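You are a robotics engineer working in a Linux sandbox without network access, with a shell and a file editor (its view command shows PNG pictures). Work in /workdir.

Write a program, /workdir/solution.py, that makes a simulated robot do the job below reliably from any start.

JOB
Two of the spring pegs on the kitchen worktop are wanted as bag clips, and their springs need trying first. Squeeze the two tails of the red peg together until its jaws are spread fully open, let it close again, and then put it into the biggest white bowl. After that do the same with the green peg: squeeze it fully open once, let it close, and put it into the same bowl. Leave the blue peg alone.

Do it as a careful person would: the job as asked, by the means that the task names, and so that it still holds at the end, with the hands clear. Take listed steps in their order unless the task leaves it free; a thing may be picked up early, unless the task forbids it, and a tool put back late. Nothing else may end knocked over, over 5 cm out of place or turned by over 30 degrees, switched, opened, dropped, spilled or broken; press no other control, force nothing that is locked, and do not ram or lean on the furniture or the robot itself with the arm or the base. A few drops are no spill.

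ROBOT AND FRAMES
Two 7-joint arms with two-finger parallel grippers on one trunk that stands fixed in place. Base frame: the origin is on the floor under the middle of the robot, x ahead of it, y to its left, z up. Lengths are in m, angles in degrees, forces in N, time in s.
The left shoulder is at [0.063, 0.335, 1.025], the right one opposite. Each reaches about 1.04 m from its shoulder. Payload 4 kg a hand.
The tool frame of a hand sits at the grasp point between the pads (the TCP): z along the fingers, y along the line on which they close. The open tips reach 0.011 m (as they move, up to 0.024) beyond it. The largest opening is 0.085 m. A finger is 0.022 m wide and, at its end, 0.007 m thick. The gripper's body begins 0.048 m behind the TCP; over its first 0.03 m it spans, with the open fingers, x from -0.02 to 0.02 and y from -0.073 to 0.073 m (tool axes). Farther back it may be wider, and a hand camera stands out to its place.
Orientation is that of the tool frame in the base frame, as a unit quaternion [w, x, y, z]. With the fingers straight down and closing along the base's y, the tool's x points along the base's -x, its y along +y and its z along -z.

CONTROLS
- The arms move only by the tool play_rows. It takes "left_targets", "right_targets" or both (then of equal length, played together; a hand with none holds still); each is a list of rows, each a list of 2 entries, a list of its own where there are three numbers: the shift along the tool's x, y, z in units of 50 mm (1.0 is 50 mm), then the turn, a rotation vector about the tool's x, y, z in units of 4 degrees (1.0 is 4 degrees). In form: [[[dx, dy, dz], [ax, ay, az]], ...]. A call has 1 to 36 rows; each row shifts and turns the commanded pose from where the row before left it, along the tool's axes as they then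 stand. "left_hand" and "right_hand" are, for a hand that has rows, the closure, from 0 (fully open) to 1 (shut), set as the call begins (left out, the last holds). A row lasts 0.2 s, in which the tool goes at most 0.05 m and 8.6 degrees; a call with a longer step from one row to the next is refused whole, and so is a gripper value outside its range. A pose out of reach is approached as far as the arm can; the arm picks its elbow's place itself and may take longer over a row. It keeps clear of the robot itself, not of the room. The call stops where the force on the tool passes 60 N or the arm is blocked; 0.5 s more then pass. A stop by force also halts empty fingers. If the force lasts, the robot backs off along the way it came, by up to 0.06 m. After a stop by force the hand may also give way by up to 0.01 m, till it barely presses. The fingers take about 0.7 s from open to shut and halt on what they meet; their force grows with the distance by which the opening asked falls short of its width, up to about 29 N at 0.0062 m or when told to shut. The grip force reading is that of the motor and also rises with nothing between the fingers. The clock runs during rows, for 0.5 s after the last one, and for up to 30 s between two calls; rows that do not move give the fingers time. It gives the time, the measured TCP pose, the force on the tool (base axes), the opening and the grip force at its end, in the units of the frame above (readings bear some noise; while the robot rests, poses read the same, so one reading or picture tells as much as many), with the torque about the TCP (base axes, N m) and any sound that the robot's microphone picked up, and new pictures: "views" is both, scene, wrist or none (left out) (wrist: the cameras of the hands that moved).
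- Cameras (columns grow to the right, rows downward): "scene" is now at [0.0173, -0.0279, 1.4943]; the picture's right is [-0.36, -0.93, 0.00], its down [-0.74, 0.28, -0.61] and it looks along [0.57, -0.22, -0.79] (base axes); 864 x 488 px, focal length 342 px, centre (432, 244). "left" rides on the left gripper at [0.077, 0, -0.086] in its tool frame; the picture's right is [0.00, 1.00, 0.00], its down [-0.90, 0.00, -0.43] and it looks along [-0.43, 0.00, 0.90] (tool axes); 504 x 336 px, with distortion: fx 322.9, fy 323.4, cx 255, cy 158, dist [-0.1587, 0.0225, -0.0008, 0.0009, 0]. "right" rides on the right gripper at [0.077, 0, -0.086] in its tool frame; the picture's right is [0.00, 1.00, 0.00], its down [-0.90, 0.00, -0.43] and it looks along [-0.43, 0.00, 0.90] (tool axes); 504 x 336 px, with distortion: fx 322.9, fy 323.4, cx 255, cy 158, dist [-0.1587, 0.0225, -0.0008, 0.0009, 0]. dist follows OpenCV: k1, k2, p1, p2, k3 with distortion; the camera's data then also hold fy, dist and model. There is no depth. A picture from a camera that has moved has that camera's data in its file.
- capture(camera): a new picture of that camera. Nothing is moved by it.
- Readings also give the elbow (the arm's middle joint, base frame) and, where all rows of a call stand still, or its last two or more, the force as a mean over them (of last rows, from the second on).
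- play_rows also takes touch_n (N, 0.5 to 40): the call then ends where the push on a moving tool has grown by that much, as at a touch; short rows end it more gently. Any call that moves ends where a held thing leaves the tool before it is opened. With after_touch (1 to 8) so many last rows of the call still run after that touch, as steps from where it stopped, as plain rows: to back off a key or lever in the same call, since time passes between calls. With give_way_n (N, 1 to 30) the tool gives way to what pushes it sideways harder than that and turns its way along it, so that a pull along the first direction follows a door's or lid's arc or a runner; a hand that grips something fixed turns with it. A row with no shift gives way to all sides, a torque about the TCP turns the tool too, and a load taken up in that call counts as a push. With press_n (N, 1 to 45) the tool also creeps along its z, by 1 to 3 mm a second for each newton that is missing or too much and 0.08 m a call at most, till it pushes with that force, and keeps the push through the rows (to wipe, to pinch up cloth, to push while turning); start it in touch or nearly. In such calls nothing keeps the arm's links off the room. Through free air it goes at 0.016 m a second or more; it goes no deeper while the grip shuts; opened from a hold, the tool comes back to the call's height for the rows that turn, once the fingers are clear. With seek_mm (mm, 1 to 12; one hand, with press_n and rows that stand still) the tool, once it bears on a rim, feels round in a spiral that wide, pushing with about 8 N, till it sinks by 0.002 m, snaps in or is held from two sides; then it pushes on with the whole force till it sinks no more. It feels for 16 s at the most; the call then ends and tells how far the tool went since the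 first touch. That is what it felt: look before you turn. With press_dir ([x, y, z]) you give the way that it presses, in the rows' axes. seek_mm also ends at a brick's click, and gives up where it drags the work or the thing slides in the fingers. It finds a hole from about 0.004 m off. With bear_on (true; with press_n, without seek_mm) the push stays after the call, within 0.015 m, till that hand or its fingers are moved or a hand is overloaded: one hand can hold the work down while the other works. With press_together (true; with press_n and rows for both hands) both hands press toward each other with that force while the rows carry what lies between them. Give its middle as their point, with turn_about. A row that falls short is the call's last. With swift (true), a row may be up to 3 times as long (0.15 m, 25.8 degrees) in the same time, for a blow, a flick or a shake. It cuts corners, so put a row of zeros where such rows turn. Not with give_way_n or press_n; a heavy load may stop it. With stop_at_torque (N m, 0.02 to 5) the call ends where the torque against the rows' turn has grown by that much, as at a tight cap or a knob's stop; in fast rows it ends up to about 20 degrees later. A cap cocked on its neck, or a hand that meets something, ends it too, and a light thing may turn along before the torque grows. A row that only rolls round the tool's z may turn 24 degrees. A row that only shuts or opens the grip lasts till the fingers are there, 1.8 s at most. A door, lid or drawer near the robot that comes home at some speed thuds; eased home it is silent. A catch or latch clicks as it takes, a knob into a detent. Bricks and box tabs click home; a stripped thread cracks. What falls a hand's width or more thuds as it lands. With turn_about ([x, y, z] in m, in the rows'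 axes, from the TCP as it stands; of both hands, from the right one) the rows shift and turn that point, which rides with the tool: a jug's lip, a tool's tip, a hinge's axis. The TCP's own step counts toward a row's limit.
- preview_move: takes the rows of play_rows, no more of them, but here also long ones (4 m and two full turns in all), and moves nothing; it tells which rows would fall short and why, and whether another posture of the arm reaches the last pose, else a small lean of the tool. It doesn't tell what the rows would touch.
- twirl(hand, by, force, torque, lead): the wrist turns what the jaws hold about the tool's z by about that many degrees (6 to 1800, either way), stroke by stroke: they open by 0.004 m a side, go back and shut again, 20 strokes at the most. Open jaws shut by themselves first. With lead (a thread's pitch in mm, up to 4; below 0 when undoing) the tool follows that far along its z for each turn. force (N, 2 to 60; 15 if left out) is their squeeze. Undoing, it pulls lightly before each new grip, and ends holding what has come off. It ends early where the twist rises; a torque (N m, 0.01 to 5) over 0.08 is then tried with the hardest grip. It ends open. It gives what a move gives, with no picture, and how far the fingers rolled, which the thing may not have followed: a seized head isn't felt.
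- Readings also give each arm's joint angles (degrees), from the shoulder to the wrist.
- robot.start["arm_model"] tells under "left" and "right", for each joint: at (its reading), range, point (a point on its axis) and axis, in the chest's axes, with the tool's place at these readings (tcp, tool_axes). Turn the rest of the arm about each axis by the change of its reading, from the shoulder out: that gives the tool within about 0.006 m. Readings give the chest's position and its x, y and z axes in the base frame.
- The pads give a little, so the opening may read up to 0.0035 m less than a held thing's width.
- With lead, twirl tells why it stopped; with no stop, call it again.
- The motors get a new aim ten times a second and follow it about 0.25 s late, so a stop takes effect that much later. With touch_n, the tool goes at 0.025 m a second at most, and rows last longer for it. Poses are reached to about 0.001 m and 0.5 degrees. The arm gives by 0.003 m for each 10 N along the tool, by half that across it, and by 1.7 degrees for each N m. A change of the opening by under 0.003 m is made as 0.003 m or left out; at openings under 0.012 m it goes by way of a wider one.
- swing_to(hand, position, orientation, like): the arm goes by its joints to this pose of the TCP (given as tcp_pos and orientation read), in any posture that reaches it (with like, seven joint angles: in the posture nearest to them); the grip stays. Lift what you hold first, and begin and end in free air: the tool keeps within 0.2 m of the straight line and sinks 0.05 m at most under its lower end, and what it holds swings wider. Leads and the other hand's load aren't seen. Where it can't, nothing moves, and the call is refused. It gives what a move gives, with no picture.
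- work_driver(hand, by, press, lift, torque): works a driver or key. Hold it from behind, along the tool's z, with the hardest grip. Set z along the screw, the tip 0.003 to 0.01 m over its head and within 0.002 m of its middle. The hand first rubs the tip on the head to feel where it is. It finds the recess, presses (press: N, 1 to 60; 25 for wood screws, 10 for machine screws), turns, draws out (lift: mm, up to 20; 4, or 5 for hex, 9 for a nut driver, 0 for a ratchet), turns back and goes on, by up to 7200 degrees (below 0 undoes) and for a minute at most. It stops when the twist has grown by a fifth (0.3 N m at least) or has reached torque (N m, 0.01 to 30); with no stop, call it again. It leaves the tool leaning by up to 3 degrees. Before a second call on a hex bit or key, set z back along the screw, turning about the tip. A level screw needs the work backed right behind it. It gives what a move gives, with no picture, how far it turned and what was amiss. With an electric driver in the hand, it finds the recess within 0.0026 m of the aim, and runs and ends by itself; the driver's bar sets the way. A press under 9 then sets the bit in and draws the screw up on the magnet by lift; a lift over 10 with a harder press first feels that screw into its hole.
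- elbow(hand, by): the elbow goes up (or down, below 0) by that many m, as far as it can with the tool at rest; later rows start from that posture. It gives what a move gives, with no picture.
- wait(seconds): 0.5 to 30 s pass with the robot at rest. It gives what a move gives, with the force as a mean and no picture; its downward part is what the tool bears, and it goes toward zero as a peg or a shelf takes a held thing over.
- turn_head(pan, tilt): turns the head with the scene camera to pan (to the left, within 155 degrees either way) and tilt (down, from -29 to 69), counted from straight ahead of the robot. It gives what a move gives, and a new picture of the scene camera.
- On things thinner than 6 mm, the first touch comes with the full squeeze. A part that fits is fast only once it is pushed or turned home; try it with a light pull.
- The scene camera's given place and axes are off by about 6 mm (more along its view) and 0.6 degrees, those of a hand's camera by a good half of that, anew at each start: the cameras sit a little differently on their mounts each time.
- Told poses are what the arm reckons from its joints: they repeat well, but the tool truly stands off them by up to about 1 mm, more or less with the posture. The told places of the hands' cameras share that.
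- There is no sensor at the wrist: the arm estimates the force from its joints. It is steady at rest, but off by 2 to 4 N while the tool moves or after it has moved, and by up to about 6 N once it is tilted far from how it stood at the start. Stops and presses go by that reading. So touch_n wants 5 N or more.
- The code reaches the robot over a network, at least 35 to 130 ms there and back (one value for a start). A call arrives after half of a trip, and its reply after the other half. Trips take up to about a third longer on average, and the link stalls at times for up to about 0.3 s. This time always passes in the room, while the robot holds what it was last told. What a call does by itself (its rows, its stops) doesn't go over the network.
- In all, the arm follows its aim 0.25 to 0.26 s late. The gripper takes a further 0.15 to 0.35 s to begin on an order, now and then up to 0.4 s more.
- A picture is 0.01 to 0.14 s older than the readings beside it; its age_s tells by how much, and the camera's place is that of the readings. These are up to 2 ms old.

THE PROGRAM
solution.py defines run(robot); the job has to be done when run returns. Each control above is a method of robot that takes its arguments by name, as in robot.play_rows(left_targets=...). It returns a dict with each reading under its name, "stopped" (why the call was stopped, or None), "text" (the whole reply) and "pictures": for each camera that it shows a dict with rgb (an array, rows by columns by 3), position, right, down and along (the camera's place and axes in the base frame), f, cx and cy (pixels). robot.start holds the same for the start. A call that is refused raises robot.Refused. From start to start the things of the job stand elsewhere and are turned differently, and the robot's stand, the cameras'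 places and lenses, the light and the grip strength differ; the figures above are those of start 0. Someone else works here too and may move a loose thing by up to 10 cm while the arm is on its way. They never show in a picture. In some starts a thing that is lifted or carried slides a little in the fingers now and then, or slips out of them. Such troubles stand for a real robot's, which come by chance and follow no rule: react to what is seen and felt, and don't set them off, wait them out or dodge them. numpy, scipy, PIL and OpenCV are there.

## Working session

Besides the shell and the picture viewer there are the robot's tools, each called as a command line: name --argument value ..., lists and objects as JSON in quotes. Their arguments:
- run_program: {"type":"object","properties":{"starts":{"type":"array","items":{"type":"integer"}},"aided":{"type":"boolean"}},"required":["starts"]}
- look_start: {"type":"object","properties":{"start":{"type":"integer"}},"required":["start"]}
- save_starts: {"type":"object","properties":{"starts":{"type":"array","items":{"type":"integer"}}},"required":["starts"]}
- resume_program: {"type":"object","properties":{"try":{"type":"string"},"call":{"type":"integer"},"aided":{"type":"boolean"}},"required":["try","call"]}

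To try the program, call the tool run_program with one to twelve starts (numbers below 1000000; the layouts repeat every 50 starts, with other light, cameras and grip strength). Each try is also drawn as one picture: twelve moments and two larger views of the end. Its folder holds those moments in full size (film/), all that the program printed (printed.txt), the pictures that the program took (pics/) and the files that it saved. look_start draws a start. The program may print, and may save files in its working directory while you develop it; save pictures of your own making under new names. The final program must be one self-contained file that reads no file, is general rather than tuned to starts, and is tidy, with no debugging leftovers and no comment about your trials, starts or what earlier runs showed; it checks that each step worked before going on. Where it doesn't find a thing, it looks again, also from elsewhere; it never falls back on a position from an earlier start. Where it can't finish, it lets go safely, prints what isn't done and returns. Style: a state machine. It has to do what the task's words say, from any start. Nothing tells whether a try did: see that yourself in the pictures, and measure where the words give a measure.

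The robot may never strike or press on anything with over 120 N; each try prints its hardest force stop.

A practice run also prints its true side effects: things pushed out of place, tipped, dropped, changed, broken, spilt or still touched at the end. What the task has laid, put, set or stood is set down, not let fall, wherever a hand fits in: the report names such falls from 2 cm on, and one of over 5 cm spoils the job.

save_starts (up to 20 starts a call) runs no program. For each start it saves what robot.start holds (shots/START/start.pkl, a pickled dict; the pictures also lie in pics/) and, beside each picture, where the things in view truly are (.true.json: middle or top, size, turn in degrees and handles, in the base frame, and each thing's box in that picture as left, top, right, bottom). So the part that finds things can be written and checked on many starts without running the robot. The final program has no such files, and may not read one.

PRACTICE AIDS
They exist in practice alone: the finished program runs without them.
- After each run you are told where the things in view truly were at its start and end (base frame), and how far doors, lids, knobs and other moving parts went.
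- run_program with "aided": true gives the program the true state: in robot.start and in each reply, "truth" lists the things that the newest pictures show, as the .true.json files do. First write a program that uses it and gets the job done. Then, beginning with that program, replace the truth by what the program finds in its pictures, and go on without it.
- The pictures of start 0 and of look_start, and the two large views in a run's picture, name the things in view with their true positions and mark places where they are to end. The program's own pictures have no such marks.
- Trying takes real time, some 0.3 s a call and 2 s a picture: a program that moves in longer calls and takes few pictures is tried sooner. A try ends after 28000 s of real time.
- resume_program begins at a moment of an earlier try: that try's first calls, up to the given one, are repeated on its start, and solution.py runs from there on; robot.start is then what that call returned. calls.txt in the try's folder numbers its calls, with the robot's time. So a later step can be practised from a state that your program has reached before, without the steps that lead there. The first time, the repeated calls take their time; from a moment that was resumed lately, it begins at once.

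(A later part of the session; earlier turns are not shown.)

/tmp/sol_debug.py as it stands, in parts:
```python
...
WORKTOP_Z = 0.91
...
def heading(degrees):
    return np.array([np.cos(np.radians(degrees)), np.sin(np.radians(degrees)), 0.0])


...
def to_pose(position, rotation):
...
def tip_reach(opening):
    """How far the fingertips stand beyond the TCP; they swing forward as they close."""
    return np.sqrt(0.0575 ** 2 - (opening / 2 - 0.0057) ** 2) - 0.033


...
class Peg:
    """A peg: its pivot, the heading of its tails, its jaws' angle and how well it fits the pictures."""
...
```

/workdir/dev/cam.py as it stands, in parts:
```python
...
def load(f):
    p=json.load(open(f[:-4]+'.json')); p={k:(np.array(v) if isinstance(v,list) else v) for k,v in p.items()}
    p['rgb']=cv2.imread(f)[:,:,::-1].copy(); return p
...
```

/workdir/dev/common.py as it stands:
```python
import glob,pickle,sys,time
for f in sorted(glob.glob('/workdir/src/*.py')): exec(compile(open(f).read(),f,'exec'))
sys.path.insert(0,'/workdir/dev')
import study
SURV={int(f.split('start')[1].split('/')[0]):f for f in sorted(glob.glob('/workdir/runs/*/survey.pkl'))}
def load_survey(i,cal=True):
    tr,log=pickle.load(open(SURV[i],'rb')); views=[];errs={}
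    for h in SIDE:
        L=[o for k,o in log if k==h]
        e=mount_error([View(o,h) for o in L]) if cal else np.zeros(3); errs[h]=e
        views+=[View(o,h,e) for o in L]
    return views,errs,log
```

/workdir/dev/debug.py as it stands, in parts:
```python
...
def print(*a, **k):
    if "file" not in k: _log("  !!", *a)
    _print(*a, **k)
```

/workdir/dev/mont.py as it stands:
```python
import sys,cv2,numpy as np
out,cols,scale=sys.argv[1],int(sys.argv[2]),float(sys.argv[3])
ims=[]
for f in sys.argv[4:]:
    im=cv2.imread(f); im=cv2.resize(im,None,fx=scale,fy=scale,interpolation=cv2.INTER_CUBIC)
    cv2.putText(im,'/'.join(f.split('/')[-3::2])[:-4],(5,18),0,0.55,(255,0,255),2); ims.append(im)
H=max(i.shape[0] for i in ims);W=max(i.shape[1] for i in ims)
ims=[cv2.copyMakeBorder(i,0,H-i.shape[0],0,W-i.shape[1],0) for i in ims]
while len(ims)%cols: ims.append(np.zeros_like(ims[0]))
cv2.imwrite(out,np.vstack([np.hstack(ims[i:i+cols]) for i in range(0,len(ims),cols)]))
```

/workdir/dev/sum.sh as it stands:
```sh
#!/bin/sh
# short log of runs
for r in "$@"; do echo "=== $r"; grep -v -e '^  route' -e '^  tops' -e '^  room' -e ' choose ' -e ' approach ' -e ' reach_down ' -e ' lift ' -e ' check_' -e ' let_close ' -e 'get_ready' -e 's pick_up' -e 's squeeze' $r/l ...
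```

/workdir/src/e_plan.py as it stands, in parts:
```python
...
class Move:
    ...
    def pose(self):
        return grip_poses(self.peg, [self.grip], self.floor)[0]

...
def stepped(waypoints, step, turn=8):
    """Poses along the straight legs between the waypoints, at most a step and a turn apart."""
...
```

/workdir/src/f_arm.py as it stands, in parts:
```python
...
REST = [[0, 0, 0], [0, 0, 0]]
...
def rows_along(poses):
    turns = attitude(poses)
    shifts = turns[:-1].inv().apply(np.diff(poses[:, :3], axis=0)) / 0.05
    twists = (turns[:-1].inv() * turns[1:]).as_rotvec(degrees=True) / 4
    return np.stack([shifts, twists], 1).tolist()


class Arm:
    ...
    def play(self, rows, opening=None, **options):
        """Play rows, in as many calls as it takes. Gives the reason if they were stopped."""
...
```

run_program --starts '[5,7,4]'

```text
start 5: the program ran to its end; ended at 350 s after 156 calls; force stops 0; side effects: none; picture: runs/014_start5/film.png
truly, at the start (base frame, m): first peg lever middle [0.89, -0.133, 0.915], turned to -0.0 degrees (shut 0.0, open 24.0); clothes peg middle [0.892, -0.143, 0.915], turned -163.0 degrees; noodle bowl middle [0.671, -0.203, 0.946], turned 23.0 degrees; fifth peg lever middle [0.722, 0.145, 0.915], turned to -0.0 degrees (shut 0.0, open 24.0); clothes peg middle [0.724, 0.135, 0.915], turned -157.0 degrees; clothes peg middle [0.589, -0.036, 0.915], turned 180.0 degrees; fourth peg lever middle [0.591, -0.025, 0.915], turned to -0.0 degrees (shut 0.0, open 24.0); dipping dish middle [0.63, 0.2, 0.927], turned 180.0 degrees; dipping sauce bottle lid middle [0.75, 0.2, 1.073], turned -90.0 degrees; dish sponge middle [0.595, 0.35, 0.925]
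truly, at the end (base frame, m): noodle bowl middle [0.671, -0.203, 0.946], turned 23.0 degrees; fifth peg lever middle [0.671, -0.208, 0.93], turned to -0.0 degrees (shut 0.0, open 24.0); clothes peg middle [0.662, -0.202, 0.93], turned -139.0 degrees; dish sponge middle [0.595, 0.35, 0.925]; green scouring sponge middle [0.595, 0.53, 0.922]; mango cube middle [0.662, -0.414, 0.925], turned -171.0 degrees; mango cube middle [0.663, -0.449, 0.925], turned -176.0 degrees; mango plate middle [0.68, -0.43, 0.919], turned 171.0 degrees; mango cube middle [0.699, -0.449, 0.925], turned 180.0 degrees; mango cube middle [0.7, -0.412, 0.925], turned -169.0 degrees
truly, parts that move: first peg lever turns from 0 (shut) to 24 (open) degrees: -0 at the start, -0 to 24 on the way, -0 at the end; fifth peg lever turns from 0 (shut) to 24 (open) degrees: -0 at the start, -0 to 24 on the way, -0 at the end; fourth peg lever turns from 0 (shut) to 24 (open) degrees: -0 at the start, -0 to -0 on the way, -0 at the end; steamer switch slides from 0 (shut) to 2 (open) mm: -0 at the start, -0 to -0 on the way, -0 at the end; blender speed dial turns from 0 (shut) to 120 (open) degrees: 0 at the start, 0 to 0 on the way, 0 at the end; blender drive turns from 0 (shut) to 180 (open) degrees: -0 at the start, -0 to -0 on the way, -0 at the end
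Trouble: the red peg is not between the fingers
Trouble: the green peg did not open fully
Trouble: the right arm was stopped: stopped in row 2 (right hand): the held thing left the tool; the commanded pose is now the measured one

start 7: the program ran to its end; ended at 506 s after 235 calls; force stops 0; side effects: none; picture: runs/014_start7/film.png
truly, at the start (base frame, m): first peg lever middle [0.826, 0.223, 0.915], turned to -0.0 degrees (shut 0.0, open 24.0); clothes peg middle [0.82, 0.231, 0.915], turned 47.0 degrees; noodle bowl middle [0.676, -0.177, 0.946], turned 94.0 degrees; fifth peg lever middle [0.565, 0.281, 0.915], turned to -0.0 degrees (shut 0.0, open 24.0); clothes peg middle [0.554, 0.281, 0.915], turned 98.0 degrees; clothes peg middle [0.589, 0.014, 0.915], turned 180.0 degrees; fourth peg lever middle [0.591, 0.025, 0.915], turned to -0.0 degrees (shut 0.0, open 24.0); dipping dish middle [0.63, 0.25, 0.927], turned 180.0 degrees; dish sponge middle [0.595, 0.4, 0.925]; dipping sauce bottle lid middle [0.75, 0.25, 1.073], turned -90.0 degrees; dipping sauce bottle middle [0.75, 0.25, 0.994], turned -90.0 degrees
truly, at the end (base frame, m): first peg lever middle [0.677, -0.176, 0.919], turned to -0.0 degrees (shut 0.0, open 24.0); noodle bowl middle [0.676, -0.177, 0.946], turned 94.0 degrees; fifth peg lever middle [0.679, -0.167, 0.93], turned to -0.0 degrees (shut 0.0, open 24.0); clothes peg middle [0.674, -0.176, 0.93], turned 160.0 degrees; dish sponge middle [0.595, 0.4, 0.925]; green scouring sponge middle [0.595, 0.58, 0.922]; mango cube middle [0.663, -0.399, 0.925], turned -176.0 degrees; mango cube middle [0.662, -0.364, 0.925], turned -171.0 degrees; dipping dish middle [0.63, 0.25, 0.927], turned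 180.0 degrees; mango plate middle [0.68, -0.38, 0.919], turned 171.0 degrees; mango cube middle [0.699, -0.399, 0.925], turned 180.0 degrees; mango cube middle [0.7, -0.362, 0.925], turned -169.0 degrees
truly, parts that move: first peg lever turns from 0 (shut) to 24 (open) degrees: -0 at the start, -0 to 24 on the way, -0 at the end; fifth peg lever turns from 0 (shut) to 24 (open) degrees: -0 at the start, -0 to 24 on the way, -0 at the end; fourth peg lever turns from 0 (shut) to 24 (open) degrees: -0 at the start, -0 to -0 on the way, -0 at the end; steamer switch slides from 0 (shut) to 2 (open) mm: -0 at the start, -0 to -0 on the way, -0 at the end; blender speed dial turns from 0 (shut) to 120 (open) degrees: 0 at the start, 0 to 0 on the way, 0 at the end; blender drive turns from 0 (shut) to 180 (open) degrees: -0 at the start, -0 to -0 on the way, -0 at the end
Trouble: the right arm was stopped: stopped in row 11 (right hand): the held thing left the tool; the commanded pose is now the measured one
Trouble: the right arm fell short
Trouble: the right hand has lost its hold

start 4: the program ran to its end; ended at 502 s after 237 calls; force stops 0; side effects: none; picture: runs/014_start4/film.png
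truly, at the start (base frame, m): first peg lever middle [0.681, 0.074, 0.915], turned to -0.0 degrees (shut 0.0, open 24.0); clothes peg middle [0.675, 0.065, 0.915], turned 154.0 degrees; noodle bowl middle [0.63, -0.152, 0.946], turned -142.0 degrees; fifth peg lever middle [0.792, 0.089, 0.915], turned to -0.0 degrees (shut 0.0, open 24.0); clothes peg middle [0.783, 0.093, 0.915], turned 77.0 degrees; dipping dish middle [0.63, 0.25, 0.927], turned -180.0 degrees; dish sponge middle [0.595, 0.4, 0.925]; clothes peg middle [0.589, 0.014, 0.915], turned -180.0 degrees; fourth peg lever middle [0.591, 0.025, 0.915], turned to -0.0 degrees (shut 0.0, open 24.0); dipping sauce bottle lid middle [0.75, 0.25, 1.073], turned -90.0 degrees; dipping sauce bottle middle [0.75, 0.25, 0.994], turned -90.0 degrees
truly, at the end (base frame, m): noodle bowl middle [0.63, -0.152, 0.946], turned -142.0 degrees; fifth peg lever middle [0.631, -0.148, 0.93], turned to -0.0 degrees (shut 0.0, open 24.0); clothes peg middle [0.623, -0.155, 0.93], turned 139.0 degrees; dish sponge middle [0.595, 0.4, 0.925]; green scouring sponge middle [0.595, 0.58, 0.922]; mango cube middle [0.663, -0.398, 0.925], turned -176.0 degrees; mango cube middle [0.662, -0.363, 0.925], turned -171.0 degrees; dipping dish middle [0.63, 0.25, 0.927], turned -180.0 degrees; mango plate middle [0.68, -0.38, 0.919], turned 171.0 degrees; mango cube middle [0.699, -0.399, 0.925], turned 180.0 degrees; mango cube middle [0.7, -0.362, 0.925], turned -169.0 degrees
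truly, parts that move: first peg lever turns from 0 (shut) to 24 (open) degrees: -0 at the start, -0 to 24 on the way, -0 at the end; fifth peg lever turns from 0 (shut) to 24 (open) degrees: -0 at the start, -0 to 24 on the way, -0 at the end; fourth peg lever turns from 0 (shut) to 24 (open) degrees: -0 at the start, -0 to -0 on the way, -0 at the end; steamer switch slides from 0 (shut) to 2 (open) mm: -0 at the start, -0 to -0 on the way, -0 at the end; blender speed dial turns from 0 (shut) to 120 (open) degrees: 0 at the start, 0 to 0 on the way, 0 at the end; blender drive turns from 0 (shut) to 180 (open) degrees: -0 at the start, -0 to -0 on the way, -0 at the end
Trouble: the fingers did not get hold of the green peg
Not done: the red peg is not in the bowl.
```

```bash
cd /workdir && W=130 N=100 dev/sum.sh runs/014_start5 runs/014_start7 runs/014_start4 | grep -v '^  L[0-9] 0\.[89]'
```

```text
=== runs/014_start5
14s survey red
  squeeze: left a32 t150 p50 r0 o36 slant1.0 cl1.8 worth-15.5 (0.8936,-0.1368) yaw -163.0 fit 7.29
  down 0.0011 None
  between#2 w 0.0365 f 0.1 fit 0.91 vis 1.00 shift 1.2
  spread#3 w 0.0080 f 28.7 spr 0.1 fit 0.65 vis 0.92 shift 17.3
67s put_aside red
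  aside: left a32 t180 p50 r0 o38 slant1.0 cl21.7 worth17.2 (0.6658,0.0438) yaw 160.0 fit 1.00
  down 0.0016 None 0.0077
  put_in_bowl: right a-11 t-180 p10 r0 o27 slant1.0 cl34.9 worth9.9 (0.6715,0.0416) yaw 160.8 fit 0.96
  down 0.0017 None
  between#7 w 0.0269 f 0.1 fit 0.58 vis 1.00 shift 4.8
  !! Trouble: the red peg is not between the fingers
100s recover red
104s survey red
  put_in_bowl: left a-11 t-180 p25 r0 o28 slant1.0 cl32.1 worth7.7 (0.6718,0.0419) yaw 160.8 fit 9.96
  down 0.002 None
  between#9 w 0.0285 f 0.0 fit 0.88 vis 1.00 shift 0.4
  gripped 0.0141 28.7
159s put_in_bowl red
  down: left a-11 t-180 p25 r0 o32 slant1.0 cl10.7 worth10.4 (0.6737,-0.2046) yaw 140.0 fit 1.00
  down 0.0008 None 0.0141
  squeeze: left a32 t-180 p15 r6 o34 slant1.0 cl16.5 worth12.8 (0.7248,0.1419) yaw -155.1 fit 0.87
  down 0.0007 None
  between#13 w 0.0323 f 0.0 fit 0.84 vis 1.00 shift 1.1
  spread#14 w 0.0019 f 22.5 spr -2.0 fit 0.89 vis 0.86 shift 10.0
  !! Trouble: the green peg did not open fully
186s recover green
191s survey green
  squeeze: left a32 t-180 p10 r6 o34 slant1.0 cl10.3 worth7.1 (0.7295,0.1473) yaw -173.7 fit 5.35
  down 0.0024 None
  between#16 w 0.0336 f 0.0 fit 0.84 vis 1.00 shift 0.7
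  spread#17 w 0.0104 f 28.3 spr 20.1 fit 0.82 vis 0.91 shift 2.0
  put_aside: right a4 t-105 p40 r0 o76 slant1.0 cl16.8 worth5.7 (0.7280,0.1473) yaw -173.6 fit 0.86
  down 0.0021 None
  between#20 w 0.0760 f 0.0 fit 0.87 vis 1.00 shift 0.3
  gripped 0.0637 28.5
274s put_aside green
  aside: right a4 t-90 p40 r0 o78 slant1.0 cl29.9 worth15.2 (0.6658,0.0413) yaw 160.0 fit 1.00
  !! Trouble: the right arm was stopped: the held thing left the tool; the commanded pose is now the measured one
275s recover green
275s survey green
  put_in_bowl: right a-11 t-180 p30 r0 o28 slant1.0 cl19.5 worth5.1 (0.7051,0.1242) yaw -127.7 fit 5.89
  down 0.0013 None
  between#22 w 0.0285 f 0.1 fit 0.87 vis 0.99 shift 0.8
  gripped 0.0131 29.1
329s put_in_bowl green
  down: right a-11 t-180 p30 r0 o32 slant1.0 cl10.9 worth10.1 (0.6733,-0.2001) yaw -140.0 fit 1.00
  down 0.0105 the force on the tool change 0.0131
=== runs/014_start7
14s survey red
  put_aside: right a-20 t10 p60 r0 o22 slant1.0 cl10.9 worth-2.4 (0.8227,0.2262) yaw 47.3 fit 5.71
  down 0.0014 None
  between#2 w 0.0224 f 0.1 fit 0.89 vis 1.00 shift 1.3
  gripped 0.0112 27.9
68s put_aside red
  aside: right a-20 t0 p60 r0 o29 slant1.0 cl14.9 worth9.1 (0.6967,-0.0013) yaw -20.0 fit 1.00
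  !! Trouble: the right arm was stopped: the held thing left the tool; the commanded pose is now the measured one
71s recover red
75s survey red
  squeeze: left a32 t0 p10 r0 o34 slant1.0 cl26.8 worth15.2 (0.7265,0.1184) yaw 18.6 fit 9.67
  down 0.0007 None
  between#4 w 0.0341 f 0.0 fit 0.87 vis 1.00 shift 1.8
  spread#5 w 0.0096 f 27.8 spr 14.5 fit 0.86 vis 0.33 shift 2.1
  put_in_bowl: right a-11 t0 p20 r0 o27 slant1.0 cl33.3 worth5.1 (0.7256,0.1168) yaw 18.7 fit 0.93
  !! Trouble: the right arm fell short
146s recover red
146s survey red
  put_in_bowl: right a-11 t0 p20 r0 o27 slant1.0 cl33.3 worth4.9 (0.7269,0.1179) yaw 19.1 fit 9.25
  down 0.0008 None
  between#8 w 0.0276 f 0.1 fit 0.91 vis 1.00 shift 0.8
  gripped 0.0144 27.6
203s put_in_bowl red
  down: right a-11 t0 p5 r0 o31 slant1.0 cl9.1 worth10.8 (0.6733,-0.1746) yaw -40.0 fit 1.00
  !! Trouble: the right hand has lost its hold
214s recover red
217s survey red
  squeeze: left a32 t-180 p0 r6 o34 slant1.0 cl19.8 worth16.6 (0.5607,0.2787) yaw 98.5 fit 4.16
  L70 0.87 green (0.5611,0.2794) yaw 97.9 fit 0.88
  down 0.0012 None
  between#12 w 0.0335 f 0.1 fit 0.85 vis 1.00 shift 0.6
  spread#13 w 0.0104 f 27.9 spr 21.8 fit 0.87 vis 0.93 shift 1.9
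  put_aside: left a4 t-98 p10 r0 o76 slant1.0 cl12.2 worth5.2 (0.5616,0.2787) yaw 97.8 fit 0.88
  L37 0.87 green (0.5612,0.2783) yaw 98.8 fit 0.83
276s survey green
  put_aside: left a4 t-98 p10 r0 o76 slant1.0 cl12.4 worth5.4 (0.5618,0.2793) yaw 98.0 fit 2.75
  L24 0.90 green (0.5610,0.2786) yaw 98.2 fit 0.84
  down 0.0012 None
  between#19 w 0.0764 f 0.0 fit 0.78 vis 1.00 shift 0.5
  gripped 0.0632 27.6
326s put_aside green
  aside: left a4 t-90 p10 r0 o78 slant1.0 cl26.4 worth18.2 (0.7018,-0.0030) yaw 120.0 fit 1.00
  down 0.0002 None 0.0632
  put_in_bowl: left a-11 t-180 p25 r0 o28 slant1.0 cl32.1 worth7.7 (0.7009,-0.0029) yaw 125.7 fit 0.85
  down 0.0016 None
  between#23 w 0.0276 f 0.1 fit 0.88 vis 1.00 shift 0.4
  gripped 0.0137 27.8
354s put_in_bowl green
  down: left a-11 t-180 p25 r0 o32 slant1.0 cl10.4 worth10.1 (0.6794,-0.1775) yaw 160.0 fit 1.00
  down 0.0076 the force on the tool changed 0.0137
370s survey green
404s survey red
438s survey red
472s survey red
=== runs/014_start4
14s survey red
  squeeze: left a32 t-180 p0 r0 o34 slant1.0 cl35.5 worth20.2 (0.6791,0.0697) yaw 154.1 fit 9.47
  L26 0.91 red (0.6798,0.0693) yaw 154.0 fit 0.92
  down 0.0007 None
  between#3 w 0.0346 f 0.1 fit 0.75 vis 1.00 shift 1.7
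  spread#4 w 0.0097 f 28.5 spr 20.0 fit 0.81 vis 0.85 shift 1.3
  put_in_bowl: left a-11 t-180 p15 r0 o27 slant1.0 cl34.3 worth8.5 (0.6795,0.0690) yaw 154.2 fit 0.91
  down 0.0016 None
  between#7 w 0.0277 f 0.2 fit 0.68 vis 1.00 shift 2.3
  gripped 0.014 28.5
82s put_in_bowl red
  down: left a-11 t-180 p15 r0 o31 slant1.0 cl10.4 worth11.1 (0.6314,-0.1534) yaw 140.0 fit 1.00
  L41 0.91 red None
  down 0.0009 None 0.014
  L40 0.91 red None
  put_aside: left a4 t-90 p40 r0 o74 slant1.0 cl28.9 worth11.2 (0.7868,0.0893) yaw 77.3 fit 0.93
  down 0.0008 None
  between#13 w 0.0742 f 0.0 fit 0.89 vis 1.00 shift 0.7
  gripped 0.0482 0.3
  !! Trouble: the fingers did not get hold of the green peg
114s recover green
118s survey green
  put_aside: left a4 t-90 p40 r0 o74 slant1.0 cl28.5 worth11.2 (0.7903,0.1025) yaw 77.0 fit 9.61
  down 0.0008 None
  between#15 w 0.0745 f 0.1 fit 0.89 vis 1.00 shift 0.3
  gripped 0.0619 29.2
174s put_aside green
  aside: left a4 t-90 p40 r0 o78 slant1.0 cl29.9 worth15.2 (0.6618,0.0920) yaw 120.0 fit 1.00
  down 0.0009 None 0.0619
  squeeze: left a32 t-180 p0 r0 o34 slant1.0 cl35.6 worth20.2 (0.6630,0.0921) yaw 120.1 fit 0.90
  down 0.0021 None
  between#19 w 0.0335 f 0.1 fit 0.87 vis 1.00 shift 0.9
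  spread#20 w 0.0101 f 28.7 spr 18.8 fit 0.86 vis 0.82 shift 0.8
  L11 0.90 green (0.6635,0.0927) yaw 120.7 fit 0.90
  put_in_bowl: left a-11 t-180 p15 r0 o27 slant1.0 cl34.3 worth8.5 (0.6635,0.0927) yaw 120.7 fit 0.90
  L19 0.90 green (0.6639,0.0932) yaw 121.4 fit 0.91
  down 0.0011 None
  between#25 w 0.0266 f 0.0 fit 0.85 vis 1.00 shift 1.2
  gripped 0.014 28.9
220s put_in_bowl green
  down: left a-11 t-180 p15 r0 o31 slant1.0 cl10.4 worth11.1 (0.6313,-0.1535) yaw 140.0 fit 1.00
  L33 0.90 green None
  down 0.0078 the force on the tool changed 0.014
  L40 0.90 green None
235s survey green
272s survey red
306s survey red
337s survey red
370s survey red
401s survey red
436s survey red
470s survey red
502s survey red
  !! Not done: the red peg is not in the bowl.
```

```bash
cd /workdir && cat > dev/calls.py <<'EOF'
import sys,glob,json,os
d=sys.argv[1]; lo,hi=float(sys.argv[2]),float(sys.argv[3])
for f in sorted(glob.glob(d+'/pics/*.json')):
    if 'true' in f: continue
    j=json.load(open(f))
    print(os.path.basename(f), list(j.keys())); break
EOF
python3 dev/calls.py runs/014_start5 0 0; cat runs/014_start5/pics/005_left.json | head -c 600; ls runs/014_start5/pics/*.png | xargs -n1 basename | sed 's/.png//' | tr '\n' ' '
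```

```text
000_left.json ['position', 'right', 'down', 'along', 'f', 'cx', 'cy', 'fy', 'dist', 'model', 'age_s']
{"position": [0.4583, 0.3651, 1.3134], "right": [-0.1416, -0.9899, 0.0112], "down": [-0.8831, 0.1213, -0.4533], "along": [0.4473, -0.0741, -0.8914], "f": 322.9, "cx": 255.0, "cy": 158.0, "fy": 323.4, "dist": [-0.1587, 0.0225, -0.0008, 0.0009, 0], "model": "radial", "age_s": 0.121}000_left 000_right 000_scene 005_left 006_left 007_left 008_left 010_left 011_left 012_left 015_right 016_right 017_right 019_right 020_right 021_right 023_right 029_left 032_left 034_left 039_left 045_left 052_right 055_right 061_left 062_left 063_left 064_left 066_left 067_left 068_left 071_right 072_right 073_right 074_right 076_right 077_right 078_right 084_left 086_left 092_left 097_left 100_left 103_left 105_left 111_left 112_left 114_left 115_left 116_left 117_left 118_left 121_right 122_right 123_right 124_right 125_right 126_right 127_right 133_left 135_left 137_left 141_left 147_right 149_right 157_left 158_left 159_left 160_left 161_left 162_left 163_left 165_right 167_right 168_right 169_right 170_right 171_right 172_right 177_right 179_right 185_right 189_right 
```

```bash
cd /workdir && P=runs/014_start5/pics && python3 dev/mont.py /tmp/m.png 3 1.0 $P/032_left.png $P/034_left.png $P/055_right.png $P/103_left.png $P/105_left.png $P/149_right.png runs/014_start5/sq7.png runs/014_start5/sq3.png runs/014_start4/sq7.png
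```

```text
(no output)
```

View /tmp/m.png

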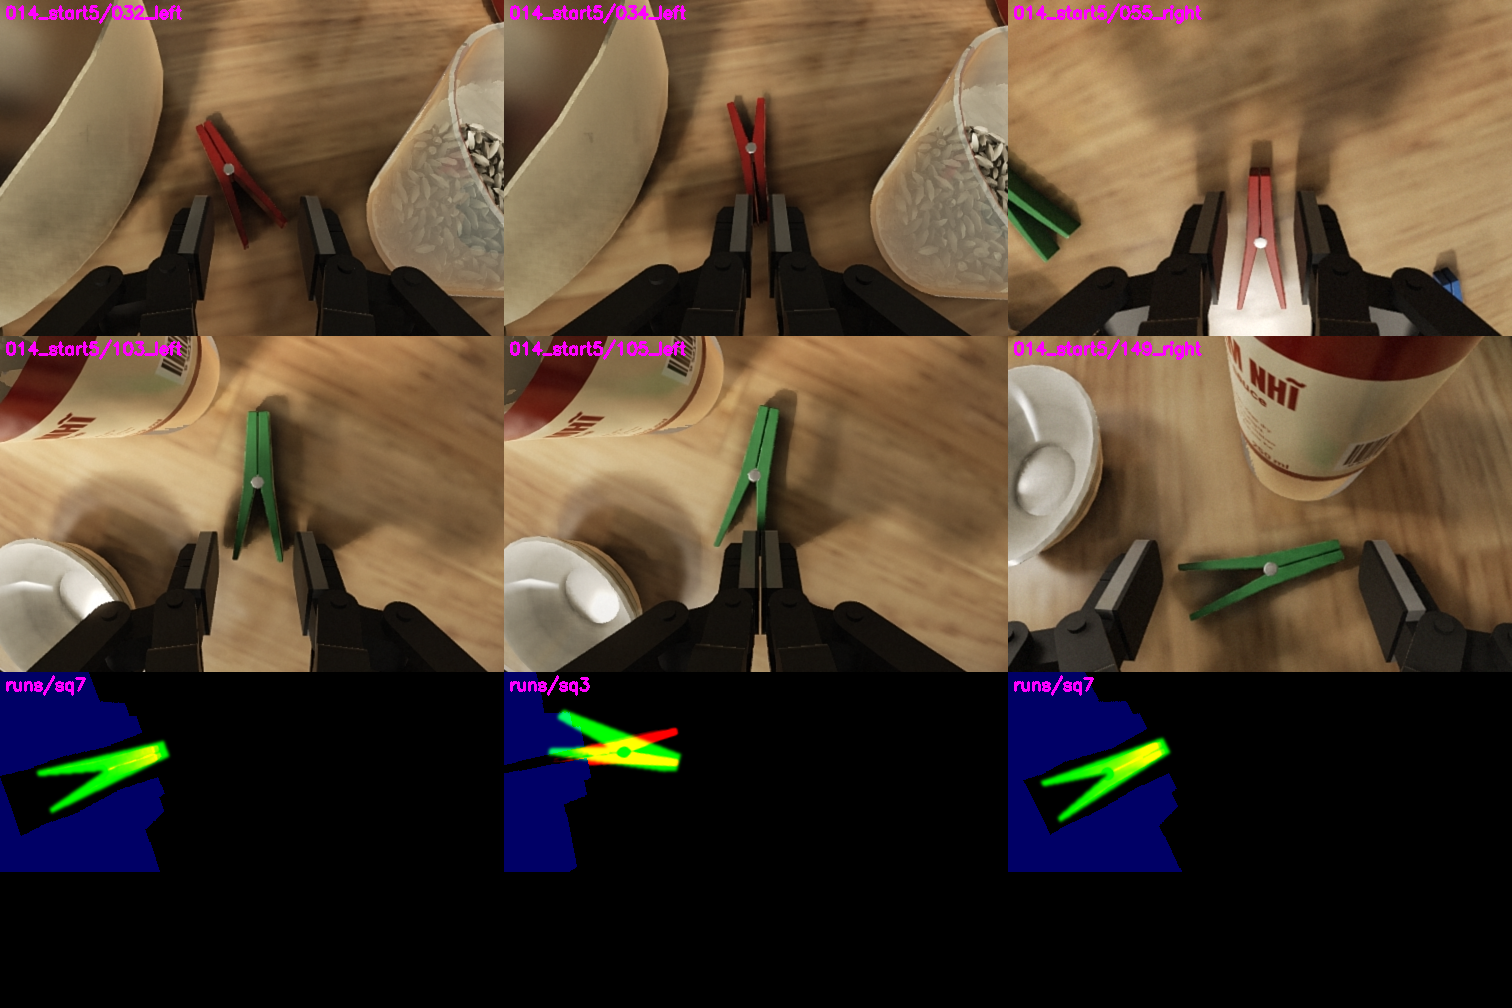

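```bash
cd /workdir && cat > dev/t9.py <<'EOF'
exec(open('/workdir/dev/common.py').read())
import json
def tool_of(f):
    j=json.load(open(f)); A=np.array([j['right'],j['down'],j['along']])
    a=np.array([-0.43,0,0.903]); a/=np.linalg.norm(a)
    B=np.array([[0,1,0],[-a[2],0,a[0]],a])  # camera axes in tool
    R=A.T@B
    return np.array(j['position'])-R@[0.077,0,-0.086],R
if __name__=='__main__':
    p,R=tool_of(sys.argv[1]); peg=Peg(np.array([float(sys.argv[2]),float(sys.argv[3])]),float(sys.argv[4]))
    print(to_pose(p,Rotation.from_matrix(R)).round(4))
    u=heading(peg.yaw); v=heading(peg.yaw+90)
    for w in map(float,sys.argv[5:]):
      for s in(-1,1):
        for x in(-.011,.011):
            q=p+R@[x,s*w/2,tip_reach(w)]-[*peg.pivot,WORKTOP_Z]; print(w,s,x,(np.array([q@u,q@v,q[2]])*1e3).round(1))
EOF
python3 dev/t9.py runs/014_start5/pics/103_left.json 0.7248 0.1419 -155.1 0.022; grep -n 'squeeze: left a32 t-180 p15' runs/014_start5/log.txt; python3 - <<'EOF'
import json
T=json.load(open('/workdir/shots/5/pics/000_scene.true.json'))['things']
for t in T:
    if 'peg' in t['name']: print({k:v for k,v in t.items() if k!='box'})
EOF
grep -B6 -A2 'fell short' runs/014_start7/log.txt | cut -c1-260; grep -B6 -A2 'lost its' runs/014_start7/log.txt | cut -c1-260;  awk '$2>195 && $2<220' runs/014_start7/calls.txt
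```

```text
[ 0.6922  0.1255  0.941  11.2657 11.5108 22.4892]
0.022 -1 -0.011 [ 40.5 -12.8   6.1]
0.022 -1 0.011 [ 19.3 -11.5  11.7]
0.022 1 -0.011 [41.1  9.1  3.7]
0.022 1 0.011 [19.9 10.3  9.3]
56:  squeeze: left a32 t-180 p15 r6 o34 slant1.0 cl16.5 worth12.8 (0.7248,0.1419) yaw -155.1 spr 0.0 fit 0.87 [0.693, 0.125, 0.94, 11.158, 11.648, 24.13]
{'name': 'first peg lever', 'centre': [0.89, -0.133, 0.915], 'moves': 'turns', 'axis': [0.0, 0.0, 1.0], 'pivot': [0.893, -0.137, 0.915], 'now': -0.0, 'shut_open': [0.0, 24.0]}
{'name': 'clothes peg', 'centre': [0.892, -0.143, 0.915], 'size': [0.062, 0.011, 0.011], 'yaw': -163.0, 'tilt': 0, 'foot_top_z': [0.91, 0.921]}
{'name': 'fifth peg lever', 'centre': [0.722, 0.145, 0.915], 'moves': 'turns', 'axis': [0.0, 0.0, 1.0], 'pivot': [0.725, 0.142, 0.915], 'now': -0.0, 'shut_open': [0.0, 24.0]}
{'name': 'clothes peg', 'centre': [0.724, 0.135, 0.915], 'size': [0.062, 0.011, 0.011], 'yaw': -157.0, 'tilt': 0, 'foot_top_z': [0.91, 0.921]}
{'name': 'clothes peg', 'centre': [0.589, -0.036, 0.915], 'size': [0.062, 0.011, 0.011], 'yaw': 180.0, 'tilt': 0, 'foot_top_z': [0.91, 0.921]}
{'name': 'fourth peg lever', 'centre': [0.591, -0.025, 0.915], 'moves': 'turns', 'axis': [0.0, 0.0, 1.0], 'pivot': [0.592, -0.03, 0.915], 'now': -0.0, 'shut_open': [0.0, 24.0]}
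  look ok=True surprise=0 bowl [ 0.6754 -0.1769] 0.87 red (0.7256,0.1168) yaw 18.7 spr 0.0 fit 0.93 joints [-155.8, -57.9, -140.1, 21.0, -29.5, 94.6, -28.3]
134s choose red
  put_in_bowl: right a-11 t0 p20 r0 o27 slant1.0 cl33.3 worth5.1 (0.7256,0.1168) yaw 18.7 spr 0.0 fit 0.93 [0.71, 0.112, 0.938, 18.944, 6.413, 18.702]
134s approach red
  route [[0.36, 0.44, 1.2, 10.0, 0.0, 0.0]]
  route [[0.68, 0.1, 1.02, 19.0, 6.0, 19.0]]
  !! Trouble: the right arm fell short
146s recover red
146s survey red
  gripped 0.0144 27.6
200s lift red
203s put_in_bowl red
  down: right a-11 t0 p5 r0 o31 slant1.0 cl9.1 worth10.8 (0.6733,-0.1746) yaw -40.0 spr 0.0 fit 1.00 [0.664, -0.167, 0.944, 3.83, -3.214, -40.0]
  route [[0.68, 0.1, 1.07, 21.0, 8.0, 18.0], [0.66, -0.16, 1.07, 4.0, -3.0, -40.0], [0.66, -0.16, 1.05, 4.0, -3.0, -40.0]]
  look ok=True surprise=0 bowl [ 0.676  -0.1768] 0.90 red None joints [-144.9, -57.4, -94.4, 37.8, -62.7, 108.4, -32.5]
  !! Trouble: the right hand has lost its hold
214s recover red
217s survey red
83 198.2 s play_rows
84 198.9 s play_rows
85 200.3 s play_rows
86 202.8 s play_rows
87 203.1 s preview_move
88 206.7 s play_rows
89 207.4 s play_rows
90 213.7 s play_rows
91 215.1 s play_rows
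92 217.4 s play_rows
93 217.6 s preview_move
```

```bash
cd /workdir && awk '$2>133 && $2<150' runs/014_start7/calls.txt; cat > dev/exp.sh <<'EOF'
#!/bin/sh
# dev/exp.sh file : library + experiment
cd /workdir; cat src/a_base.py src/b_view.py src/c_pegs.py src/d_map.py src/e_plan.py src/f_arm.py "$1" > solution.py
EOF
chmod +x dev/exp.sh; cat > /tmp/e.py <<'EOF'

def run(robot):
    arm = Arm(robot, "right")
    goal = np.array([0.664, -0.167, 0.944, 3.83, -3.214, -40.0])
    for d in (0.015, 0.010, 0.006, 0.003, 0.0):
        g = goal + [0, 0, d, 0, 0, 0]
        st = arm.play(rows_along(stepped([arm.pose, g], 0.004)), touch_n=6, views="wrist")
        print(d, st and st[:70], arm.pose[2].round(4), arm.width, arm.reply["right_grip_force"], arm.reply["right_force"])
EOF
dev/exp.sh /tmp/e.py
```

```text
57 133.7 s play_rows
58 134.8 s preview_move
59 139.8 s play_rows
60 139.9 s preview_move
61 145.8 s play_rows
62 146.0 s preview_move
```

resume_program --try "014_start7" --call 89

```text
start 7: the program ran to its end; ended at 217 s after 5 calls; force stops 0; side effects: peg is still touched; peg lever is still touched; picture: runs/015_start7/film.png
truly, at the start (base frame, m): first peg lever middle [0.826, 0.223, 0.915], turned to -0.0 degrees (shut 0.0, open 24.0); clothes peg middle [0.82, 0.231, 0.915], turned 47.0 degrees; noodle bowl middle [0.676, -0.177, 0.946], turned 94.0 degrees; fifth peg lever middle [0.565, 0.281, 0.915], turned to -0.0 degrees (shut 0.0, open 24.0); clothes peg middle [0.554, 0.281, 0.915], turned 98.0 degrees; clothes peg middle [0.589, 0.014, 0.915], turned 180.0 degrees; fourth peg lever middle [0.591, 0.025, 0.915], turned to -0.0 degrees (shut 0.0, open 24.0); dipping dish middle [0.63, 0.25, 0.927], turned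 180.0 degrees; dish sponge middle [0.595, 0.4, 0.925]; dipping sauce bottle lid middle [0.75, 0.25, 1.073], turned -90.0 degrees; dipping sauce bottle middle [0.75, 0.25, 0.994], turned -90.0 degrees
truly, at the end (base frame, m): first peg lever middle [0.672, -0.179, 0.919], turned to -0.0 degrees (shut 0.0, open 24.0); clothes peg middle [0.68, -0.172, 0.919], turned -39.0 degrees; noodle bowl middle [0.676, -0.177, 0.946], turned 94.0 degrees; fifth peg lever middle [0.565, 0.281, 0.915], turned to -0.0 degrees (shut 0.0, open 24.0); clothes peg middle [0.554, 0.281, 0.915], turned 98.0 degrees; mango cube middle [0.662, -0.364, 0.925], turned -171.0 degrees; mango cube middle [0.7, -0.362, 0.925], turned -169.0 degrees; clothes peg middle [0.589, 0.014, 0.915], turned 180.0 degrees; fourth peg lever middle [0.591, 0.025, 0.915], turned to -0.0 degrees (shut 0.0, open 24.0); mango plate middle [0.68, -0.38, 0.919], turned 171.0 degrees; mango cube middle [0.663, -0.399, 0.925], turned -176.0 degrees; mango cube middle [0.699, -0.399, 0.925], turned 180.0 degrees; steamer switch middle [0.827, 0.04, 0.945], slid to -0.0 (shut 0.0, open 0.002); blender speed dial middle [0.857, -0.37, 0.995], turned to 0.0 degrees (shut 0.0, open 120.0); electric steamer middle [0.938, 0.04, 0.953], turned -90.0 degrees; blender middle [0.95, -0.37, 0.985], turned -90.0 degrees
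truly, parts that move: first peg lever turns from 0 (shut) to 24 (open) degrees: -0 at the start, -0 to 24 on the way, -0 at the end; fifth peg lever turns from 0 (shut) to 24 (open) degrees: -0 at the start, -0 to -0 on the way, -0 at the end; fourth peg lever turns from 0 (shut) to 24 (open) degrees: -0 at the start, -0 to -0 on the way, -0 at the end; steamer switch slides from 0 (shut) to 2 (open) mm: -0 at the start, -0 to -0 on the way, -0 at the end; blender speed dial turns from 0 (shut) to 120 (open) degrees: 0 at the start, 0 to 0 on the way, 0 at the end
0.015 None 0.9582 0.0144 28.2 [-0.2, 0.5, -0.6]
0.01 None 0.9543 0.0144 28.0 [-1.1, 0.2, 0.7]
0.006 stopped in row 2 (right hand): the held thing left the tool; the comma 0.9499 0.0 20.2 [-1.9, 0.4, 0.5]
0.003 None 0.9498 0.0 18.3 [-0.9, 0.5, 4.2]
0.0 stopped in row 2 (right hand): the force on the tool changed by as muc 0.9499 0.0 19.6 [-1.9, 0.0, 0.1]
```

```bash
cd /workdir && python3 dev/mont.py /tmp/m.png 3 1.0 $(ls runs/015_start7/pics/*_right.png | tail -6)
```

```text
(no output)
```

View /tmp/m.png

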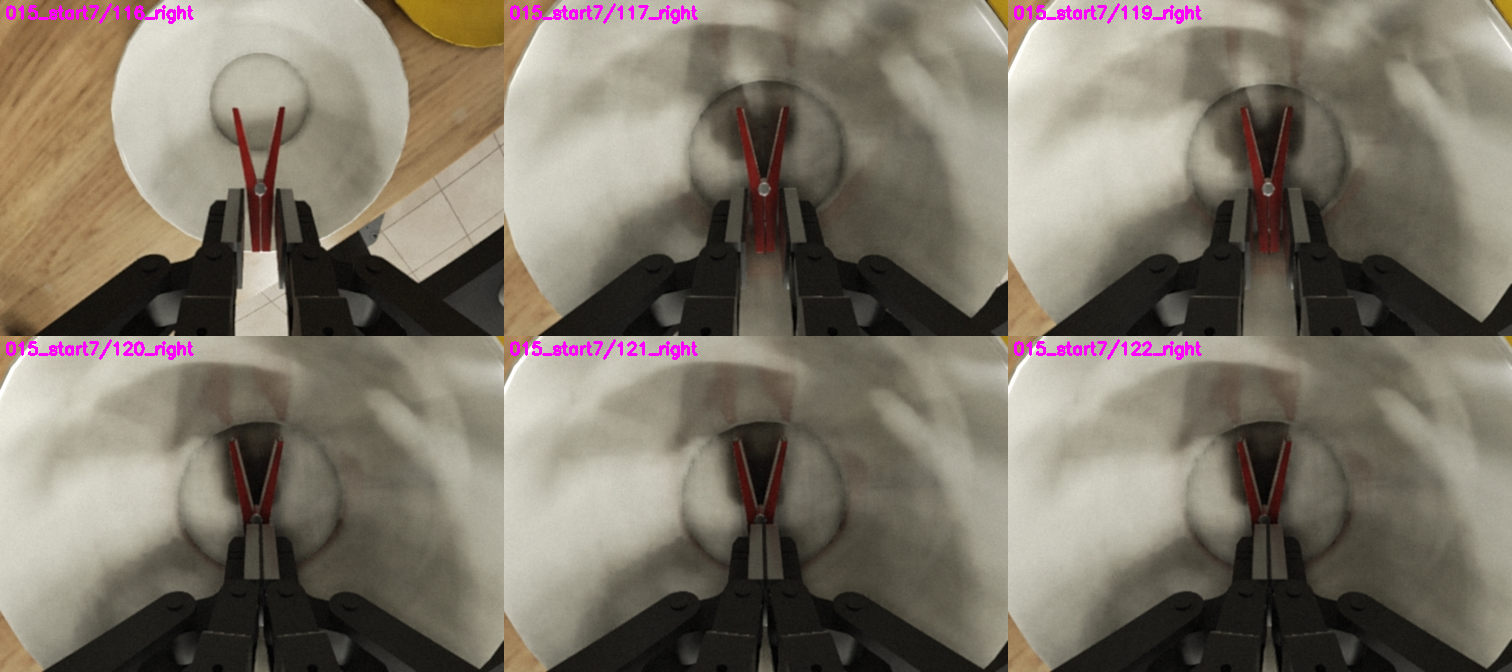

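```bash
cd /workdir && cat > /tmp/e.py <<'EOF'

def run(robot):
    print(robot.start["text"][:1500])
    arm = Arm(robot, "right")
    print(arm.pose.round(4))
    arm.play([REST]*3); print(arm.pose.round(4))
EOF
dev/exp.sh /tmp/e.py
```

```text
(no output)
```

resume_program --try "014_start7" --call 61

```text
start 7: the program ran to its end; ended at 147 s after 1 calls; force stops 0; side effects: none; picture: runs/016_start7/film.png
truly, at the start (base frame, m): first peg lever middle [0.826, 0.223, 0.915], turned to -0.0 degrees (shut 0.0, open 24.0); clothes peg middle [0.82, 0.231, 0.915], turned 47.0 degrees; noodle bowl middle [0.676, -0.177, 0.946], turned 94.0 degrees; fifth peg lever middle [0.565, 0.281, 0.915], turned to -0.0 degrees (shut 0.0, open 24.0); clothes peg middle [0.554, 0.281, 0.915], turned 98.0 degrees; clothes peg middle [0.589, 0.014, 0.915], turned 180.0 degrees; fourth peg lever middle [0.591, 0.025, 0.915], turned to -0.0 degrees (shut 0.0, open 24.0); dipping dish middle [0.63, 0.25, 0.927], turned 180.0 degrees; dish sponge middle [0.595, 0.4, 0.925]; dipping sauce bottle lid middle [0.75, 0.25, 1.073], turned -90.0 degrees; dipping sauce bottle middle [0.75, 0.25, 0.994], turned -90.0 degrees
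truly, at the end (base frame, m): first peg lever middle [0.728, 0.113, 0.915], turned to -0.0 degrees (shut 0.0, open 24.0); clothes peg middle [0.726, 0.123, 0.916], turned 19.0 degrees; noodle bowl middle [0.676, -0.177, 0.946], turned 94.0 degrees; fifth peg lever middle [0.565, 0.281, 0.915], turned to -0.0 degrees (shut 0.0, open 24.0); clothes peg middle [0.554, 0.281, 0.915], turned 98.0 degrees; fourth peg lever middle [0.591, 0.025, 0.915], turned to -0.0 degrees (shut 0.0, open 24.0); clothes peg middle [0.589, 0.014, 0.915], turned 180.0 degrees; dipping sauce bottle middle [0.75, 0.25, 0.994], turned -90.0 degrees; steamer switch middle [0.827, 0.04, 0.945], slid to -0.0 (shut 0.0, open 0.002); dipping sauce bottle lid middle [0.75, 0.25, 1.073], turned -90.0 degrees; dipping dish middle [0.63, 0.25, 0.927], turned 180.0 degrees; steamer tier middle [0.94, 0.04, 1.033], turned -90.0 degrees; electric steamer middle [0.938, 0.04, 0.953], turned -90.0 degrees; steamer lid middle [0.94, 0.04, 1.099], turned -90.0 degrees; dish sponge middle [0.595, 0.4, 0.925]; rice cup middle [0.85, -0.18, 0.953], turned -167.0 degrees
truly, parts that move: first peg lever turns from 0 (shut) to 24 (open) degrees: -0 at the start, -0 to 24 on the way, -0 at the end; fifth peg lever turns from 0 (shut) to 24 (open) degrees: -0 at the start, -0 to -0 on the way, -0 at the end; fourth peg lever turns from 0 (shut) to 24 (open) degrees: -0 at the start, -0 to -0 on the way, -0 at the end; steamer switch slides from 0 (shut) to 2 (open) mm: -0 at the start, -0 to -0 on the way, -0 at the end; blender speed dial turns from 0 (shut) to 120 (open) degrees: 0 at the start, 0 to 0 on the way, 0 at the end
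time: 145.8
left_tcp_pos: [0.3595, 0.4409, 1.1981]
left_orientation: [0.003, 0.996, 0.001, 0.089]
left_force: [0.7, -0.5, -0.5]
left_torque: [0.08, 0.01, -0.01]
left_width: 0.0345
left_grip_force: 0.1
left_joint angles: [-148.3, 6.9, -128.6, 83.5, 1.7, 91.3, 19.9]
left_elbow: [0.0131, 0.341, 1.4431]
right_tcp_pos: [0.6849, 0.0994, 1.0131]
right_orientation: [-0.023, 0.973, 0.158, 0.169]
right_force: [-0.9, -1.4, 0.1]
right_torque: [0.09, -0.04, 0.2]
right_width: 0.0272
right_grip_force: 0.1
right_joint angles: [-133.2, -62.7, -106.3, 24.7, -62.3, 88.6, -3.2]
right_elbow: [0.3082, -0.046, 1.212]
right joints allow a turn about the tool's z of: [170.0, -180.0]
chest position: [0.0001, 0.0001, 1.0249]
chest axes: [[1.0, 0.0, 0.0], [0.0, 1.0, 0.0], [0.0, 0.0, 1.0]]
head pan, tilt: [9.2, 41.0]
[ 0.6849  0.0994  1.0131 18.7776  5.7314 18.4469]
[ 0.6848  0.1005  1.0142 18.8601  6.0031 18.5804]
```

```bash
cd /workdir && ls runs/014_start[47]/sur*; python3 dev/mont.py /tmp/m.png 3 1.0 $(ls runs/014_start7/sur*.png | head -3) $(ls runs/014_start4/sur*.png | head -3)
```

```text
runs/014_start4/sur11.png
runs/014_start4/sur2.png
runs/014_start4/sur22.png
runs/014_start4/sur24.png
runs/014_start4/sur27.png
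runs/014_start4/sur29.png
runs/014_start4/sur9.png
runs/014_start7/sur11.png
runs/014_start7/sur16.png
runs/014_start7/sur18.png
```

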